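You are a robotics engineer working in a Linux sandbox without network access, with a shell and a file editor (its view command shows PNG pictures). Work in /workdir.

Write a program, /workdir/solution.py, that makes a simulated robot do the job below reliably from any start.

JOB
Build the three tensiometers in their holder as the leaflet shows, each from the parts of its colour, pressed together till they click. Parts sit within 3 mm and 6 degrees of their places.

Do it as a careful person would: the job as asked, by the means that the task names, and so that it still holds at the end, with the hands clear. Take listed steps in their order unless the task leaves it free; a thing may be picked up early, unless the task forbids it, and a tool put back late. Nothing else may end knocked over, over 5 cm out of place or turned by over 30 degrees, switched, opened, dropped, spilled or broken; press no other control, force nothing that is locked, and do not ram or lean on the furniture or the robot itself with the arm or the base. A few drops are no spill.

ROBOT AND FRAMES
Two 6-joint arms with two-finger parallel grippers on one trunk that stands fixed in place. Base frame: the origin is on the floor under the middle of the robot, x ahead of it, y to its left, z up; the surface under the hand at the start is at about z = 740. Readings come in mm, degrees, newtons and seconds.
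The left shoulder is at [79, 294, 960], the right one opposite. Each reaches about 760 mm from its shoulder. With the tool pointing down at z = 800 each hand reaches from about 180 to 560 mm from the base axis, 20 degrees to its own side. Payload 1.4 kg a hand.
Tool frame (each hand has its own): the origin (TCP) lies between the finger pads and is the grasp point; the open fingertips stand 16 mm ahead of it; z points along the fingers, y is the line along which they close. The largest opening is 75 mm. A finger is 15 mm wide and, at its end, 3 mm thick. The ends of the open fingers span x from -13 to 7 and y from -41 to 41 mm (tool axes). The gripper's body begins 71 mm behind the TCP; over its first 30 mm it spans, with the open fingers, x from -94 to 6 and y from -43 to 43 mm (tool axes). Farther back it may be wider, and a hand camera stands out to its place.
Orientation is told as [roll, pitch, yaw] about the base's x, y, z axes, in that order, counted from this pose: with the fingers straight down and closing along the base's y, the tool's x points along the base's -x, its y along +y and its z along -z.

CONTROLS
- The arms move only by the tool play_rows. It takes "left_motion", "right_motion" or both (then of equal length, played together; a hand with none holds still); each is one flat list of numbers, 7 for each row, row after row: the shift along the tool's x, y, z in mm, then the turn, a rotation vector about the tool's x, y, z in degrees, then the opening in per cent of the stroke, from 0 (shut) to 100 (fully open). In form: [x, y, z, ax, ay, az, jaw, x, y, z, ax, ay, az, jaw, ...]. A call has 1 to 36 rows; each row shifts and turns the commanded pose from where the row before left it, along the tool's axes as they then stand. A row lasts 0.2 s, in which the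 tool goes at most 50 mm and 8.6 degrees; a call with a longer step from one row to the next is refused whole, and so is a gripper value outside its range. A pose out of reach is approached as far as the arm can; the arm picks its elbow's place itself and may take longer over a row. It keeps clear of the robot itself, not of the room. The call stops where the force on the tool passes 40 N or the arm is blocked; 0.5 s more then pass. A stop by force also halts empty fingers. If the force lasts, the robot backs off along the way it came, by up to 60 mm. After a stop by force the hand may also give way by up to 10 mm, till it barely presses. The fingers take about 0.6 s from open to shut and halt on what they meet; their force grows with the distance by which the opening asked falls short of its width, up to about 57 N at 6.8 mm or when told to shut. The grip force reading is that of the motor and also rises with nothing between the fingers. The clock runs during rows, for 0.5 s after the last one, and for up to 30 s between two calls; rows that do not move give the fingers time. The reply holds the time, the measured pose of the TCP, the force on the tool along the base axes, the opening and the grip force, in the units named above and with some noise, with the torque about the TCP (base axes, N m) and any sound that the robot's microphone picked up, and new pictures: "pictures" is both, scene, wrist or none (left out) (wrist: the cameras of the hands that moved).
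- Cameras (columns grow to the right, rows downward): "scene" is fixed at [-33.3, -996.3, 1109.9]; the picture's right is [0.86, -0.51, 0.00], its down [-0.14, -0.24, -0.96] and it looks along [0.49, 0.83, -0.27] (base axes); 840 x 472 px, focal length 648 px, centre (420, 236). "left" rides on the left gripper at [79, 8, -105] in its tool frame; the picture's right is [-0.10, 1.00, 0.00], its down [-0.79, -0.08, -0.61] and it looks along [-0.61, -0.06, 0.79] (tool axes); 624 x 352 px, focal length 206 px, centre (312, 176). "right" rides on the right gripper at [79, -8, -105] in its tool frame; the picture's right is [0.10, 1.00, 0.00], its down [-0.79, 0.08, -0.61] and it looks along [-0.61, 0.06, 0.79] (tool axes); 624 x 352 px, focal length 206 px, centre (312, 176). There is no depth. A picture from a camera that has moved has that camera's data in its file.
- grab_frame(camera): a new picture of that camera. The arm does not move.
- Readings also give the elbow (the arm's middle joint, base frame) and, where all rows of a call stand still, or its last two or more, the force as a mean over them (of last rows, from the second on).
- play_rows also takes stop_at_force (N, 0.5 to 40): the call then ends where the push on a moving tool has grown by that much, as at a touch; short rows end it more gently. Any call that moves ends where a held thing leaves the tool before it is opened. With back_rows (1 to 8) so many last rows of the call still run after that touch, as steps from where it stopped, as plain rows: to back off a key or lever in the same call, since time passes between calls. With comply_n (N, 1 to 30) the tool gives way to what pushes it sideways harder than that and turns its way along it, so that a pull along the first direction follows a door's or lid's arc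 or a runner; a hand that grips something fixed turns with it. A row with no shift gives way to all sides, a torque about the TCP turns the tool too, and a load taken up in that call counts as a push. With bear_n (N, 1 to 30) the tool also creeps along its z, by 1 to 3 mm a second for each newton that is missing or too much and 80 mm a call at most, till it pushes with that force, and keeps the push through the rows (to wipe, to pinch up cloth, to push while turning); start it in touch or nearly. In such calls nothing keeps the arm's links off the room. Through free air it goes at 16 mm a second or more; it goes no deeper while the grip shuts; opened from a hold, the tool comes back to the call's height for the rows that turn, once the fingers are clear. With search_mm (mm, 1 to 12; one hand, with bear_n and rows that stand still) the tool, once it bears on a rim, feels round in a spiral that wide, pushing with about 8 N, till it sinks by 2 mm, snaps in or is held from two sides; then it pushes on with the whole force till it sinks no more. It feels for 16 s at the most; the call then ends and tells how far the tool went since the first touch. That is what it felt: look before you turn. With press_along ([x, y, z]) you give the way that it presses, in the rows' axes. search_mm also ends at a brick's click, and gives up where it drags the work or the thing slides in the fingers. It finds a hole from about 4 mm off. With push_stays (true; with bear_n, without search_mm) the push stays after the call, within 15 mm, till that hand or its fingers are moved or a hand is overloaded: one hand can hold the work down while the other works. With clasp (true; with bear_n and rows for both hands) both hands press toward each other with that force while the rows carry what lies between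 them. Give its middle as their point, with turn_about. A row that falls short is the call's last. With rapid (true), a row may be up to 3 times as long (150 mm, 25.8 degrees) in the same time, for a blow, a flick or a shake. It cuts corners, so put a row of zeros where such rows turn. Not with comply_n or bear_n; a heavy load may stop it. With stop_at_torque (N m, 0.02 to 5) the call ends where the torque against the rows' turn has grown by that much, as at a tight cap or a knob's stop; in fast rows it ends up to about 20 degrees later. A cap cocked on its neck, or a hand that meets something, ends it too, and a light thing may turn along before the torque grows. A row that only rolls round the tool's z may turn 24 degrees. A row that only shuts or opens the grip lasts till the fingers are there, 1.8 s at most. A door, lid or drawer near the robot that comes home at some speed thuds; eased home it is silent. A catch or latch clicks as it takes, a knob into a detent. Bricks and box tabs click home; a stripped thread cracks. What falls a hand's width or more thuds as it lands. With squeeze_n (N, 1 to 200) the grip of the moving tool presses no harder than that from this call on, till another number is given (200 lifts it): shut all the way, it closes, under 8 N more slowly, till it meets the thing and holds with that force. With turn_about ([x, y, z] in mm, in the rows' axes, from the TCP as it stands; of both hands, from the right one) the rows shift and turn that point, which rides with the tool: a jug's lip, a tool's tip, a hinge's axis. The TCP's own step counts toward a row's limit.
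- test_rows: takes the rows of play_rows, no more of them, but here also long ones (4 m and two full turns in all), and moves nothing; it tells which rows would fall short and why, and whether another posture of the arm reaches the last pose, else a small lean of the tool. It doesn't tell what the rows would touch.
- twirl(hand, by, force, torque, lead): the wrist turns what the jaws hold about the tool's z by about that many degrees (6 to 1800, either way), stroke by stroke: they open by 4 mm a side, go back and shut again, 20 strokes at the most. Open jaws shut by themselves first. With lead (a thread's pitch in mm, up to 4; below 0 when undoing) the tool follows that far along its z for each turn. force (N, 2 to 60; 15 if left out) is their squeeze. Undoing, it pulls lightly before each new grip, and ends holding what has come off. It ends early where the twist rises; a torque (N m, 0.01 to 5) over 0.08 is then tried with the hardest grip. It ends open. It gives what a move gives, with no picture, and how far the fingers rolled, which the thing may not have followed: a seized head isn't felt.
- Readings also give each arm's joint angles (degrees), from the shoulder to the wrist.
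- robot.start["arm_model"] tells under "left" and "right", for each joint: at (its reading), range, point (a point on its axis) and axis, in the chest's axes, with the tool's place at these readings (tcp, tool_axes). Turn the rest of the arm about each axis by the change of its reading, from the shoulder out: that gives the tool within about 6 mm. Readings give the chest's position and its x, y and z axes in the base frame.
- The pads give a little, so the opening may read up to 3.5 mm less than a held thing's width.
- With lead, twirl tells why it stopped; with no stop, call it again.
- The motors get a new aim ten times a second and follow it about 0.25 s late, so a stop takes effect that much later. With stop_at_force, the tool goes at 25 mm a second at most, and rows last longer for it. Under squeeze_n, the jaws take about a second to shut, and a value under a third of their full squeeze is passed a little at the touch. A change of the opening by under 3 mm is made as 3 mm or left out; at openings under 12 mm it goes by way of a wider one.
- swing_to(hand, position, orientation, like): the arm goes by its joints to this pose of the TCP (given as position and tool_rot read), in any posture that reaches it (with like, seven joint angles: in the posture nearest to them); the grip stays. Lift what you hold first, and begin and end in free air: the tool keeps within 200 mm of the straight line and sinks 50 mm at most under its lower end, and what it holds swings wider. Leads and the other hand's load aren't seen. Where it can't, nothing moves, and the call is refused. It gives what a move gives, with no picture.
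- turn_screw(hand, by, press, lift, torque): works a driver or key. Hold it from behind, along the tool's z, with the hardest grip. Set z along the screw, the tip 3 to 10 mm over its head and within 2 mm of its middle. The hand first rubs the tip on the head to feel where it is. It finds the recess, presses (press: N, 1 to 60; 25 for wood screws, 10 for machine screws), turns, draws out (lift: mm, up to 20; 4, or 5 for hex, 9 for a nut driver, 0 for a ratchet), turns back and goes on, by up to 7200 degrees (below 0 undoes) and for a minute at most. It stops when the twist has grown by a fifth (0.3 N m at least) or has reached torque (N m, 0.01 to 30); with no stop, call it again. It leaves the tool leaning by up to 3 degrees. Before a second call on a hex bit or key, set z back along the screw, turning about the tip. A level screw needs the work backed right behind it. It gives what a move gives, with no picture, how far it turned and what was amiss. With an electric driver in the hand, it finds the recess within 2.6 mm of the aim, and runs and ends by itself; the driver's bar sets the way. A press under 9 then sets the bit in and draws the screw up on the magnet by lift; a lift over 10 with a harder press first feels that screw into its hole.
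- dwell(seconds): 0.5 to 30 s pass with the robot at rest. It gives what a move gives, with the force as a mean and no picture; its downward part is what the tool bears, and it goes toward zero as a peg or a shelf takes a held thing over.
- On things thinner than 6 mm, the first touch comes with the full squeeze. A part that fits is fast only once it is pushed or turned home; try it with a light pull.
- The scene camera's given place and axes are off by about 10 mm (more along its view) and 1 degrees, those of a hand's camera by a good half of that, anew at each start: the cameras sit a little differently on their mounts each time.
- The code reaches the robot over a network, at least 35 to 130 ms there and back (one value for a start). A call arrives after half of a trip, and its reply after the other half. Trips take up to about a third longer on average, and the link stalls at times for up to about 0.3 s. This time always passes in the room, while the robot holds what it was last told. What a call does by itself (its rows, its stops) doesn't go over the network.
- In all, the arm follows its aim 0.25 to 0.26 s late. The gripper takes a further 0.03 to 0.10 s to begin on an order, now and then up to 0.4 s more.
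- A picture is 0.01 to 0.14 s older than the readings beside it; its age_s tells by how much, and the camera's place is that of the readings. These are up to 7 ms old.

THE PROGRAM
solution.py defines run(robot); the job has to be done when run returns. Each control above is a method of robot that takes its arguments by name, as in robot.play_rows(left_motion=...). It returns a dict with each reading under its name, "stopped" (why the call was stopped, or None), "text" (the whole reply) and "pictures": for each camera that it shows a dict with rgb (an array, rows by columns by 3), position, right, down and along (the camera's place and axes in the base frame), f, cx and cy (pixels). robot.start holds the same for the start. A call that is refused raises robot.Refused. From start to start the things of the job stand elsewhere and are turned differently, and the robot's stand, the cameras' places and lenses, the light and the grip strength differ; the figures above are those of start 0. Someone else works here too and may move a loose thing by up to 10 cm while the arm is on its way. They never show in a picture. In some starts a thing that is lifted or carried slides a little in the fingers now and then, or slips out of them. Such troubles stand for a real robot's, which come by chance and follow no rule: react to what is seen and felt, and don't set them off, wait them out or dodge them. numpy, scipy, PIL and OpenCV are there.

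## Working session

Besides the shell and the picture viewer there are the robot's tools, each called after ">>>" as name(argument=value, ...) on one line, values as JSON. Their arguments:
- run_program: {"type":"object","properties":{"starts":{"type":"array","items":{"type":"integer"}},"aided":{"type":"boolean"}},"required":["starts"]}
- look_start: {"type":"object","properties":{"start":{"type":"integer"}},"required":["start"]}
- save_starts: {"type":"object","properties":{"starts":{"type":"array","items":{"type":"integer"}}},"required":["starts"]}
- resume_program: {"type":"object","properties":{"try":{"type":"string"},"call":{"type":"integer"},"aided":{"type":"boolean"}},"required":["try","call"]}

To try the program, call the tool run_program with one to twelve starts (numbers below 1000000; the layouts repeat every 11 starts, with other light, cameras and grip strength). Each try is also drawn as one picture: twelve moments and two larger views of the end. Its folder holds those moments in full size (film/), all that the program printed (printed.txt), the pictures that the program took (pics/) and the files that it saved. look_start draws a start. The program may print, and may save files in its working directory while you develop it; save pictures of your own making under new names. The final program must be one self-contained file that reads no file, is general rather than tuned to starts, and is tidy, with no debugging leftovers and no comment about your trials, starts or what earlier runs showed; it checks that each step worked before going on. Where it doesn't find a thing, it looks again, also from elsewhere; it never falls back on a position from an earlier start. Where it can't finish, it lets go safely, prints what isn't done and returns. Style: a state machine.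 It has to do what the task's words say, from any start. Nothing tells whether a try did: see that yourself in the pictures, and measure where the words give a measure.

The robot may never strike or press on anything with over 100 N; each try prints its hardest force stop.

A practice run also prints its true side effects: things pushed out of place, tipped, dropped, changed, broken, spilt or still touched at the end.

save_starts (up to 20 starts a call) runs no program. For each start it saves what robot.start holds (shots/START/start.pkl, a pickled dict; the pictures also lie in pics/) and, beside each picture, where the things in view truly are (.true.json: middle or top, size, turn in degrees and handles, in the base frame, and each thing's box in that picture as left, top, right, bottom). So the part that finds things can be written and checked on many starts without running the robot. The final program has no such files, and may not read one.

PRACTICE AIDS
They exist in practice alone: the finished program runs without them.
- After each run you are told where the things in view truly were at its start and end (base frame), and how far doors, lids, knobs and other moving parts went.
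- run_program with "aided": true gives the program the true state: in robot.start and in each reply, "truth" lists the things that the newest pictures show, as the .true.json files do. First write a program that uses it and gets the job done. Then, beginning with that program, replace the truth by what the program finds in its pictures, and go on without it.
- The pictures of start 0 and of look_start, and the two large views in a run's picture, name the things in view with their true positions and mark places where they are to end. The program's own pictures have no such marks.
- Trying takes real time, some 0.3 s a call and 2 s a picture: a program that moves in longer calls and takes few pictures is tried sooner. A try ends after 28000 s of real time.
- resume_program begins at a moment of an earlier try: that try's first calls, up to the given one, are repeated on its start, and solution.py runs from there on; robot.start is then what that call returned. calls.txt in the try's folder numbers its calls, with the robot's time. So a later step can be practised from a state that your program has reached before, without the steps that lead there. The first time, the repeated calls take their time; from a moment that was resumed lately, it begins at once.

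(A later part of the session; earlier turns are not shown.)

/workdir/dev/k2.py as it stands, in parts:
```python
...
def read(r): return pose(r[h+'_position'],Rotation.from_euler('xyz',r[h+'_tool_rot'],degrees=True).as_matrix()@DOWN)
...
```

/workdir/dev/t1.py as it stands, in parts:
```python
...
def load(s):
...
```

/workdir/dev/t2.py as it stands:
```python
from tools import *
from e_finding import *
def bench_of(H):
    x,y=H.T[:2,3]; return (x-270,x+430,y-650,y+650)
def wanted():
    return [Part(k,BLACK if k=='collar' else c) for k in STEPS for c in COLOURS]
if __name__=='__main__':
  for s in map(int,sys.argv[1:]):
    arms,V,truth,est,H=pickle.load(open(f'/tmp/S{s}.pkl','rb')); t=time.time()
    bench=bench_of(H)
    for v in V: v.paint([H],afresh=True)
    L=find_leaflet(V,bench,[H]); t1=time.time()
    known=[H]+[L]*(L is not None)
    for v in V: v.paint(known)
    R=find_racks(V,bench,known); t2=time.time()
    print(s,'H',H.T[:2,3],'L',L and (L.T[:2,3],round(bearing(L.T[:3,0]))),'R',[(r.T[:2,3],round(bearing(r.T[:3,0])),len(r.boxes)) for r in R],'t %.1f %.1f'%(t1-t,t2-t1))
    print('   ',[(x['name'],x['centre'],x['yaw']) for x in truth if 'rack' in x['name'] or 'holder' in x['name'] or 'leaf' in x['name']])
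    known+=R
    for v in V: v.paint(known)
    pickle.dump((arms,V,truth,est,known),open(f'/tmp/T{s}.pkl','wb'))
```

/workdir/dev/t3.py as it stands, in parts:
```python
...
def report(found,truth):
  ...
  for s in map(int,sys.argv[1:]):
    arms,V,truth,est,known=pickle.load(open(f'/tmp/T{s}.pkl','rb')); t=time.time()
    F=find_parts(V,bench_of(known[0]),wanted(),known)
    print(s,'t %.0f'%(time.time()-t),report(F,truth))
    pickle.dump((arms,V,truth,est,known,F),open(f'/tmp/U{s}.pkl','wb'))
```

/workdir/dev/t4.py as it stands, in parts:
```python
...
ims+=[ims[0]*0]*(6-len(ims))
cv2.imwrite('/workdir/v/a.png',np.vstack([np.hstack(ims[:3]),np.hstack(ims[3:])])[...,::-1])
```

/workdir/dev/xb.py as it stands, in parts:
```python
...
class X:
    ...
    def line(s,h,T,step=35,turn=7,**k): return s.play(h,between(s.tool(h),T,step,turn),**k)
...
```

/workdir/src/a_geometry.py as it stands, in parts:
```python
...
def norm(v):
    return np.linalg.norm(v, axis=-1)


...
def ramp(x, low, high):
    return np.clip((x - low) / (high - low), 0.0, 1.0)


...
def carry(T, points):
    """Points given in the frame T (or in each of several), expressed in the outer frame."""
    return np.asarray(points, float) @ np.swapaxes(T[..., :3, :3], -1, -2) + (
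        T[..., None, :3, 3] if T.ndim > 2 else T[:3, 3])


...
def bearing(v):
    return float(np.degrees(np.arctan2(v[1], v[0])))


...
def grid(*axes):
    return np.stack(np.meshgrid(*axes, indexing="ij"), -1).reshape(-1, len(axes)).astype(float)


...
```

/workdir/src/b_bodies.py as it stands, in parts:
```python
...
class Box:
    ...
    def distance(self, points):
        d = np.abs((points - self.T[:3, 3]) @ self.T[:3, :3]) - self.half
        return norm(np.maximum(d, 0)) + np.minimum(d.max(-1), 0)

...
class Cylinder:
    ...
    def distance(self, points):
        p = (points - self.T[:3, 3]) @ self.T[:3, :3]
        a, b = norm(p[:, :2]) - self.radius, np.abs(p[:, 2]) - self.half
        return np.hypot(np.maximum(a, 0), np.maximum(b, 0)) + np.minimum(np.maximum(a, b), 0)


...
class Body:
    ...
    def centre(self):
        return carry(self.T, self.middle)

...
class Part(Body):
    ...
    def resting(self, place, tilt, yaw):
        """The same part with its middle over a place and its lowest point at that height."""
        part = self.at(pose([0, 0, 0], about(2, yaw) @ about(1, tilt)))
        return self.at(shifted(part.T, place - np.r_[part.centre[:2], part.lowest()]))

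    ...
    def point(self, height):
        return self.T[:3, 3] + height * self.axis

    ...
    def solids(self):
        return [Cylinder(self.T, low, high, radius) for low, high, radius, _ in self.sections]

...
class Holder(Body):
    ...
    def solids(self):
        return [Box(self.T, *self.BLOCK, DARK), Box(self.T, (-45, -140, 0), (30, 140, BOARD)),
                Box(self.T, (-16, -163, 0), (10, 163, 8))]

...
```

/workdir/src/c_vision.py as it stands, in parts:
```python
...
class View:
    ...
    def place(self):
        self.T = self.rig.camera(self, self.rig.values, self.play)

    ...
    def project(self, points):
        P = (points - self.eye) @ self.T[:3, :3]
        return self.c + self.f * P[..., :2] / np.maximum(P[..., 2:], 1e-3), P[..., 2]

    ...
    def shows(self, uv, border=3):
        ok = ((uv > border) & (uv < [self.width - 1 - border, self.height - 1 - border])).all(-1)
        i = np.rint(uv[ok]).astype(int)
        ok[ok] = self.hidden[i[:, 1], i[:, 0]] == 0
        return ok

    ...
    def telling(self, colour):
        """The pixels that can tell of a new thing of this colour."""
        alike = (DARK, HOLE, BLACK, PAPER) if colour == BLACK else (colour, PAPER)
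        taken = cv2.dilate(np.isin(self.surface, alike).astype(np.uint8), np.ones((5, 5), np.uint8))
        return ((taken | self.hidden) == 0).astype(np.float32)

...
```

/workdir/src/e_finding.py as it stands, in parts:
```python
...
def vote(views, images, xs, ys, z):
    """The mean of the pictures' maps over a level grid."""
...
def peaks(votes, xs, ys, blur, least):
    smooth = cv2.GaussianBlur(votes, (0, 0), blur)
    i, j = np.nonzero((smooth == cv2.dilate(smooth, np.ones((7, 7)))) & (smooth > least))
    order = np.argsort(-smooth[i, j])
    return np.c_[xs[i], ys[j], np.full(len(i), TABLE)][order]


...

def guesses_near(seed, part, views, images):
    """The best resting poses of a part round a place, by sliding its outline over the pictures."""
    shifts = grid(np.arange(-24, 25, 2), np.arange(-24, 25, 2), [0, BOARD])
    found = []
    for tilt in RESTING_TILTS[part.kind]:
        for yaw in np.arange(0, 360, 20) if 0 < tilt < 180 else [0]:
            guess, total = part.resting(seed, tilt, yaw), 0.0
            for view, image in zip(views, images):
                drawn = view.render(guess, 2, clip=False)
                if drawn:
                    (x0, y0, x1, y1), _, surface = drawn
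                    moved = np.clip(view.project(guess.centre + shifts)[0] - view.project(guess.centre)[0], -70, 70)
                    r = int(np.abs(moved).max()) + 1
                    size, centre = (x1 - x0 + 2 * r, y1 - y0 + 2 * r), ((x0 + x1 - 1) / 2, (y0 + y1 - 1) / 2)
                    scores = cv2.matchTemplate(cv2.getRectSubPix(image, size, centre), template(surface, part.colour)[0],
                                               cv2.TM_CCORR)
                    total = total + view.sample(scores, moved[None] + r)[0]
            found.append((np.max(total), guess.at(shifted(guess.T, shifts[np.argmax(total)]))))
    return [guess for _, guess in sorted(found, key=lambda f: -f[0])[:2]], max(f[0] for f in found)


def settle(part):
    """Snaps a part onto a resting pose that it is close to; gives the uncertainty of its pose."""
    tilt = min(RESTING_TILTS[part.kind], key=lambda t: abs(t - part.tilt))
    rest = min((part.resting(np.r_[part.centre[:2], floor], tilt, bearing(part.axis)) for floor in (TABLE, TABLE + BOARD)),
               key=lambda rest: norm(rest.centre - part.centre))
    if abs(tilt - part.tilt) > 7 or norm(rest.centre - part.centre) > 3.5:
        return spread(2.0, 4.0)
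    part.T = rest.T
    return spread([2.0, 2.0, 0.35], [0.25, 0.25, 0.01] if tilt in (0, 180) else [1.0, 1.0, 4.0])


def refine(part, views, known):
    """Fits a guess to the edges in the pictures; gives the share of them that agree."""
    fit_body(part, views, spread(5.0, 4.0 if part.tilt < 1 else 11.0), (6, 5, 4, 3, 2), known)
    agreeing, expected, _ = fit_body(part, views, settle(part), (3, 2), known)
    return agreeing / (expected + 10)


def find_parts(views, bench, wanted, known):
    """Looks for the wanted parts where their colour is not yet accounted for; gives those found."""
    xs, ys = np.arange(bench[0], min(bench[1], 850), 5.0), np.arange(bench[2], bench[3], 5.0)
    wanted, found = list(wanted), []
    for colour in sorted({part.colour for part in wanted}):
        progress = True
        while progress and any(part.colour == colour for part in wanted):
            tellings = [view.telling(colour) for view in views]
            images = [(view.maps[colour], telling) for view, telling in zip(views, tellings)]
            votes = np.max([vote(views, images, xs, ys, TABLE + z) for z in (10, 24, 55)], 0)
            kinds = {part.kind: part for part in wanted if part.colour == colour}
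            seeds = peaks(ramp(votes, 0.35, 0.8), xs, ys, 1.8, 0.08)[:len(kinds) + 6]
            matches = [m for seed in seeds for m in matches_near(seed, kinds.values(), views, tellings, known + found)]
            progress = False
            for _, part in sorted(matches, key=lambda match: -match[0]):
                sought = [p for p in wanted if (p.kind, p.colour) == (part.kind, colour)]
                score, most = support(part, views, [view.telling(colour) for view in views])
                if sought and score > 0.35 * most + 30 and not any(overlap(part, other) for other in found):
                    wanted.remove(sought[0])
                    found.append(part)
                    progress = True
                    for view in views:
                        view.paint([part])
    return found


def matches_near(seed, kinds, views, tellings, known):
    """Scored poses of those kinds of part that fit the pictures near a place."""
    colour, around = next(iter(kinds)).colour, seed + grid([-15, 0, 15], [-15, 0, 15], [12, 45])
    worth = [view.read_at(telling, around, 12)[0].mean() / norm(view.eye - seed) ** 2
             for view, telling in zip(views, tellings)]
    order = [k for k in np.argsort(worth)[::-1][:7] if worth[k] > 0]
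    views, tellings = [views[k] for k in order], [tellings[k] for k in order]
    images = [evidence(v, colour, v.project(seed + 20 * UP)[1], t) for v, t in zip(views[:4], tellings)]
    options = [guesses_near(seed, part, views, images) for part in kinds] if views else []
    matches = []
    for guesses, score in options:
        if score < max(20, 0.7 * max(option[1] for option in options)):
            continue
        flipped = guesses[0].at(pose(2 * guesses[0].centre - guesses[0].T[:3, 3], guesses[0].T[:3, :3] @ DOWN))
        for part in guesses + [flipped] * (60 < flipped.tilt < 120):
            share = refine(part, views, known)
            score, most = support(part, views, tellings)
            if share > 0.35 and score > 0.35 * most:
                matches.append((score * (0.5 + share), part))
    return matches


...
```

```bash
cd /workdir/dev; cat > t5.py <<'E'
from t3 import *
ims=[]
for s in map(int,sys.argv[1:]):
    arms,V,truth,est,known,F=pickle.load(open(f'/tmp/U{s}.pkl','rb'))
    xs,ys=np.arange(1100,100,-3.),np.arange(750,-1000,-3.)
    pts=grid(xs,ys,[TABLE]); acc=[]
    for v in V:
        uv,d=v.project(pts); ok=v.shows(uv)&(d>20); i=np.rint(np.where(ok[:,None],uv,0)).astype(int)
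        c=v.rgb[i[:,1],i[:,0]]*128/v.light; c[~ok]=np.nan; acc.append(c)
    import warnings; warnings.simplefilter('ignore')
    im=np.nan_to_num(np.nanmedian(acc,0)).reshape(len(xs),len(ys),3).clip(0,255).astype(np.uint8).copy()
    px=lambda p:(int((750-p[1])/3),int((1100-p[0])/3))
    b=bench_of(known[0]); cv2.rectangle(im,px((b[0],b[2])),px((b[1],b[3])),(255,0,0),1)
    for k in known:
        box=k.solids()[0 if not isinstance(k,Leaflet) else 1]; c=carry(box.T,np.array([[1,1,1],[1,-1,1],[-1,-1,1],[-1,1,1]])*box.half)
        cv2.polylines(im,[np.array([px(p) for p in c])],True,(255,255,0),1)
    for p in F: cv2.line(im,px(p.point(0)),px(p.point(p.length)),(255,0,255),1); cv2.circle(im,px(p.point(p.length)),2,(255,255,255),-1)
    cv2.putText(im,str(s),(5,20),0,.7,(255,255,255),2); ims.append(im)
cv2.imwrite('/workdir/v/a.png',np.vstack([np.hstack(ims[i:i+3]) for i in range(0,len(ims),3)])[...,::-1])
E
python t5.py 1 2 4 5 6 7 8 9 10
```

```text
(no output)
```

View /workdir/v/a.png

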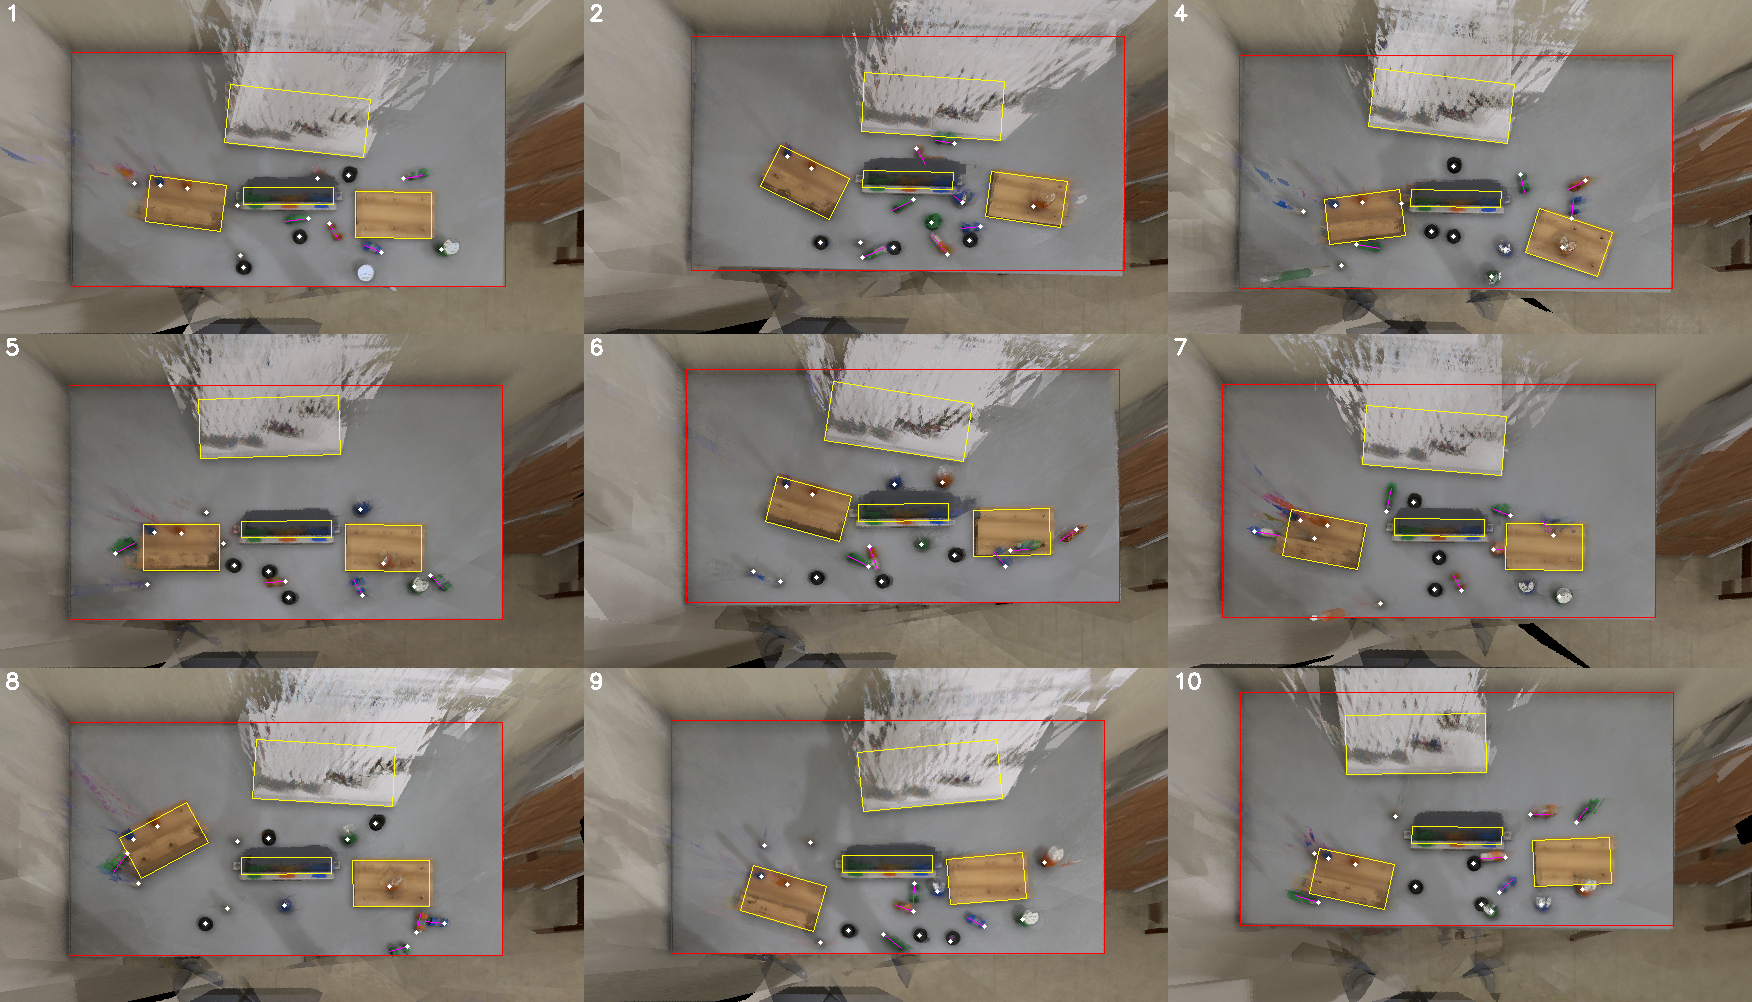

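```bash
cd /workdir; python - <<'E'
p='src/e_finding.py'; s=open(p).read()
s=s.replace('''def guesses_near(seed, part, views, images):
    """The best resting poses of a part round a place, by sliding its outline over the pictures."""
    shifts = grid(np.arange(-24, 25, 2), np.arange(-24, 25, 2), [0, BOARD])
''','''def floors_near(place, known):
    """Heights of the level surfaces on which a part may rest near a place."""
    boxes = [box for thing in known if isinstance(thing, (Holder, Rack)) for box in thing.solids() if box.half[0] > 6]
    return sorted({TABLE} | {round(box.T[2, 3] + box.half[2]) for box in boxes
                             if box.distance(np.r_[place[:2], box.T[2, 3]]) < 25})


def guesses_near(seed, floors, part, views, images):
    """The best resting poses of a part round a place, by sliding its outline over the pictures."""
    shifts = grid(np.arange(-24, 25, 2), np.arange(-24, 25, 2), np.array(floors) - TABLE)
''')
s=s.replace('''def settle(part):''','''def settle(part, known):''')
s=s.replace('''    rest = min((part.resting(np.r_[part.centre[:2], floor], tilt, bearing(part.axis)) for floor in (TABLE, TABLE + BOARD)),
               key=lambda rest: norm(rest.centre - part.centre))
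''','''    rests = [part.resting(np.r_[part.centre[:2], z], tilt, bearing(part.axis)) for z in floors_near(part.centre, known)]
    rest = min(rests, key=lambda option: norm(option.centre - part.centre))
''')
s=s.replace("settle(part), (3, 2)","settle(part, known), (3, 2)")
s=s.replace("guesses_near(seed, part, views, images) for","guesses_near(seed, floors_near(seed, known), part, views, images) for")
s=s.replace('''            kinds = {part.kind: part for part in wanted if part.colour == colour}
            seeds = peaks(ramp(votes, 0.35, 0.8), xs, ys, 1.8, 0.08)[:len(kinds) + 6]
''','''            kinds = {part.kind: part for part in wanted if part.colour == colour}
            seeds = list(peaks(ramp(votes, 0.35, 0.8), xs, ys, 1.8, 0.08)[:len(kinds) + 6])
            if list(kinds) == ["gauge"]:
                dials = vote(views, [(v.maps[WHITE], v.telling(WHITE)) for v in views], xs, ys, TABLE + 38)
                seeds += list(peaks(dials, xs, ys, 3.0, 0.2)[:4])
''')
open(p,'w').write(s)
E
cd dev; python - <<'E'
import cProfile,pstats
from t3 import *
for s in (1,7):
    arms,V,truth,est,known=pickle.load(open(f'/tmp/T{s}.pkl','rb')); t=time.time()
    pr=cProfile.Profile(); pr.enable()
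    F=find_parts(V,bench_of(known[0]),wanted(),known); pr.disable()
    print(s,'t %.0f'%(time.time()-t),report(F,truth))
pstats.Stats(pr).sort_stats('cumtime').print_stats(16)
E
```

```text
1 t 34 15 found, err med 1.2 max 2.0; 
7 t 37 15 found, err med 0.8 max 2.5; OFF green gauge [ 312. -423.  758.] d2.5 t9/0 dy0; OFF orange tube [ 354. -119.  752.] d0.8 t89/90 dy90; OFF blue tube [ 516. -389.  765.] d0.5 t89/90 dy-90
         8056469 function calls (8053354 primitive calls) in 36.660 seconds

   Ordered by: cumulative time
   List reduced from 262 to 16 due to restriction <16>

   ncalls  tottime  percall  cumtime  percall filename:lineno(function)
        1    0.013    0.013   36.660   36.660 /workdir/src/e_finding.py:173(find_parts)
       25    0.008    0.000   34.113    1.365 /workdir/src/e_finding.py:202(matches_near)
       73    0.387    0.005   23.975    0.328 /workdir/src/e_finding.py:134(guesses_near)
     7068   16.368    0.002   16.368    0.002 {matchTemplate}
       51    0.001    0.000    9.666    0.190 /workdir/src/e_finding.py:166(refine)
      102    0.023    0.000    9.596    0.094 /workdir/src/c_vision.py:237(fit_body)
     2723    0.014    0.000    8.480    0.003 /workdir/src/c_vision.py:242(<genexpr>)
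     2366    0.342    0.000    8.466    0.004 /workdir/src/c_vision.py:189(of)
     8288    0.308    0.000    5.566    0.001 /workdir/src/c_vision.py:95(render)
    10941    3.170    0.000    3.417    0.000 /workdir/src/b_bodies.py:175(cast)
5481/2366    0.104    0.000    2.392    0.001 /workdir/src/b_bodies.py:65(cast_all)
     2366    0.187    0.000    2.014    0.001 /workdir/src/c_vision.py:165(in_front)
   289845    1.767    0.000    1.767    0.000 {method 'reduce' of 'numpy.ufunc' objects}
     3115    0.011    0.000    1.741    0.001 /workdir/src/b_bodies.py:121(cast)
       16    0.033    0.002    1.679    0.105 /workdir/src/e_finding.py:37(vote)
     1026    0.484    0.000    1.664    0.002 /workdir/src/c_vision.py:124(read_at)
```

View /workdir/start0/pics/000_scene.png

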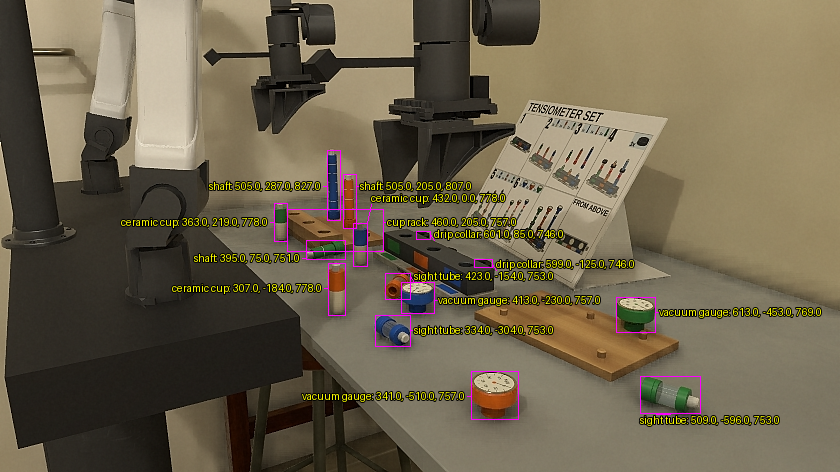

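```bash
cd /workdir; cat dev/xb.py | head -80; cat dev/sheet.py
```

```text
import sys,pickle,time,re; sys.path.insert(0,'/workdir/src'); sys.path.insert(0,'/workdir/dev')
from c_vision import *
np.set_printoptions(precision=1,suppress=True,linewidth=200)
CAL3={'left':[-.37,.57,.54,.07,1.64,-1.19,.07,.02,-.14,-.09,-.02,-.21,.57,.2,.58,-.05,3.56,-1.85,.85,-.06,-.74,-.02,-1.76,-3.97,-5.84,0,-.28,.12],
'right':[.3,.21,.48,-.74,-1.35,-2.9,.15,.27,.01,.25,-.05,-.17,-.21,.44,.74,-.3,.34,3.23,1.12,.15,-.42,.02,3.78,-1.76,-3.74,.16,.43,.24]}
class X:
    def __init__(s,robot):
        s.r=robot; s.last=robot.start; s.log=[('start',{},robot.start,None)]
        s.m={h:ArmModel(h) for h in SIDE}
        for h in SIDE: s.m[h].values=np.array(CAL3[h])
        s.jaw={h:75. if s.last[h+'_grasp_force']<3 else 0. for h in SIDE}
        for h in SIDE:
            if s.last[h+'_grasp_force']<3: s.jaw[h]=min(75,s.last[h+'_width'])
    def read(s,h): return pose(s.last[h+'_position'],Rotation.from_euler('xyz',s.last[h+'_tool_rot'],degrees=True).as_matrix()@DOWN)
    def q(s,h): return s.m[h].from_read(s.read(h))
    def tool(s,h): return s.m[h].tool(s.q(h))
    def call(s,name,**k):
        r=getattr(s.r,name)(**k)
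        if 'left_position' in r: s.last=r
        s.log.append((name,k,{**s.last,**r},None)); return r
    def save(s): pickle.dump(s.log,open('log.pkl','wb'))
    def play(s,h,Ts,still=0,**k):
        m=s.m[h]; C=s.read(h); rows=[]; j=s.jaw[h]/.75
        for T in Ts:
            q=m.solve(T); assert joint_room(q)>-2,(q,T[:3,3])
            R=m.as_read(q); D=inverse(C)@R; rows.append([*D[:3,3],*rotvec(D[:3,:3]),j]); C=R
        rows+=[[0]*6+[j]]*still
        for i in range(0,len(rows),36):
            kk=dict(k)
            if i+36<len(rows): kk.pop('pictures',None)
            r=s.call('play_rows',**{h+'_motion':[float(x) for x in np.ravel(rows[i:i+36])]},**kk)
            if r['stopped']: print('STOPPED',r['stopped']); break
        return r
    def rel(s,h,d,n=1,still=0,**k):
        v=s.tool(h)[:3,:3].T@np.array(d,float)/n; j=s.jaw[h]/.75
        r=s.call('play_rows',**{h+'_motion':[float(a) for a in [*v,0,0,0,j]*n+[0,0,0,0,0,0,j]*still]},**k)
        if r['stopped']: print('STOPPED',r['stopped'])
        return r
    def line(s,h,T,step=35,turn=7,**k): return s.play(h,between(s.tool(h),T,step,turn),**k)
    def to(s,h,T,**k):
        s.line(h,T,still=1); return s.line(h,T,still=2,**k)
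    def shift(s,h,d,**k): return s.line(h,shifted(s.tool(h),np.array(d,float)),**k)
    def grip(s,h,w,still=1,**k): s.jaw[h]=float(w); return s.play(h,[],still=still,**k)
    def show(s,h,tag=''):
        T=s.tool(h); L=s.last
        extra=[l for l in L['text'].split('\n') if not re.match(r'(clock|left|right|chest|truth)',l)]
        print(len(s.log)-1,tag,'t%.1f'%L['clock'],T[:3,3],'z',np.round(T[:3,2]*57.3,1),'F',L[h+'_contact_force'],L.get(h+'_mean force'),'w',L[h+'_width'],'g',L[h+'_grasp_force'],' '.join(extra)[:260])
    def truth(s,name,near):
        c=[t for t in s.last.get('truth',[]) if name in t['name']]
        if not c: return None
        t=min(c,key=lambda t:norm(np.array(t['centre'])-near)); return t['centre'],t['tilt'],t['yaw']
    def press(s,h,depth,K=(400,400,400,13,13,13),gain=.7,dF=3,top=36):
        m=s.m[h]; j=s.jaw[h]/.75; K=np.array(K)/57.3
        C=s.read(h); ref=shifted(C,[0,0,-depth]); q0=m.from_read(ref)
        J=difference(links(q0+np.eye(6)*1e-3)[3],links(q0)[3])/1e-3; trim=np.zeros(6)
        def go(F):
            nonlocal C
            N=m.as_read(q0-(J[:,2]*57.3e-3*F)/K+trim); rows=[]
            for T in between(C,N,5,1.5): D=inverse(C)@T; rows+=[*D[:3,3],*rotvec(D[:3,:3]),j]; C=T
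            r=s.call('play_rows',**{h+'_motion':[float(a) for a in rows+[0,0,0,0,0,0,j]*2]})
            e=difference(s.read(h),ref)
            print(len(s.log)-1,F,'e',e,np.round(r[h+'_mean force']),r[h+'_ft_torque'],r.get('heard') or '',r['stopped'] or '')
            return r,e
        for F in range(0,top,dF):
            r,e=go(F); e[2]=0; trim-=gain*np.linalg.solve(J.T,e)
            if r.get('heard') or r['stopped']: break
        full=trim.copy()
        for k in (.5,0): trim=full*k; go(F*k)
import sys,pickle,numpy as np,cv2
def sheet(ims,out,cols=3,scale=1.0,labels=None):
    ims=[cv2.resize(i,None,fx=scale,fy=scale,interpolation=cv2.INTER_CUBIC if scale>1 else cv2.INTER_AREA) if scale!=1 else i.copy() for i in ims]
    H=max(i.shape[0] for i in ims);W=max(i.shape[1] for i in ims)
    S=np.zeros((H*((len(ims)+cols-1)//cols),W*cols,3),np.uint8)
    for n,i in enumerate(ims):
        i=np.ascontiguousarray(i)
        if labels is not None: cv2.putText(i,str(labels[n]),(4,16),0,0.55,(255,255,0),2)
        S[n//cols*H:n//cols*H+i.shape[0],n%cols*W:n%cols*W+i.shape[1]]=i
    cv2.imwrite(out,S[...,::-1])
def pics(run):
    L=pickle.load(open(f'/workdir/runs/{run}/log.pkl','rb'));out=[]
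    for n,(name,k,r,c) in enumerate(L):
        for cam,p in r.get('pictures',{}).items(): out.append((n,cam,p,r))
    return out
```

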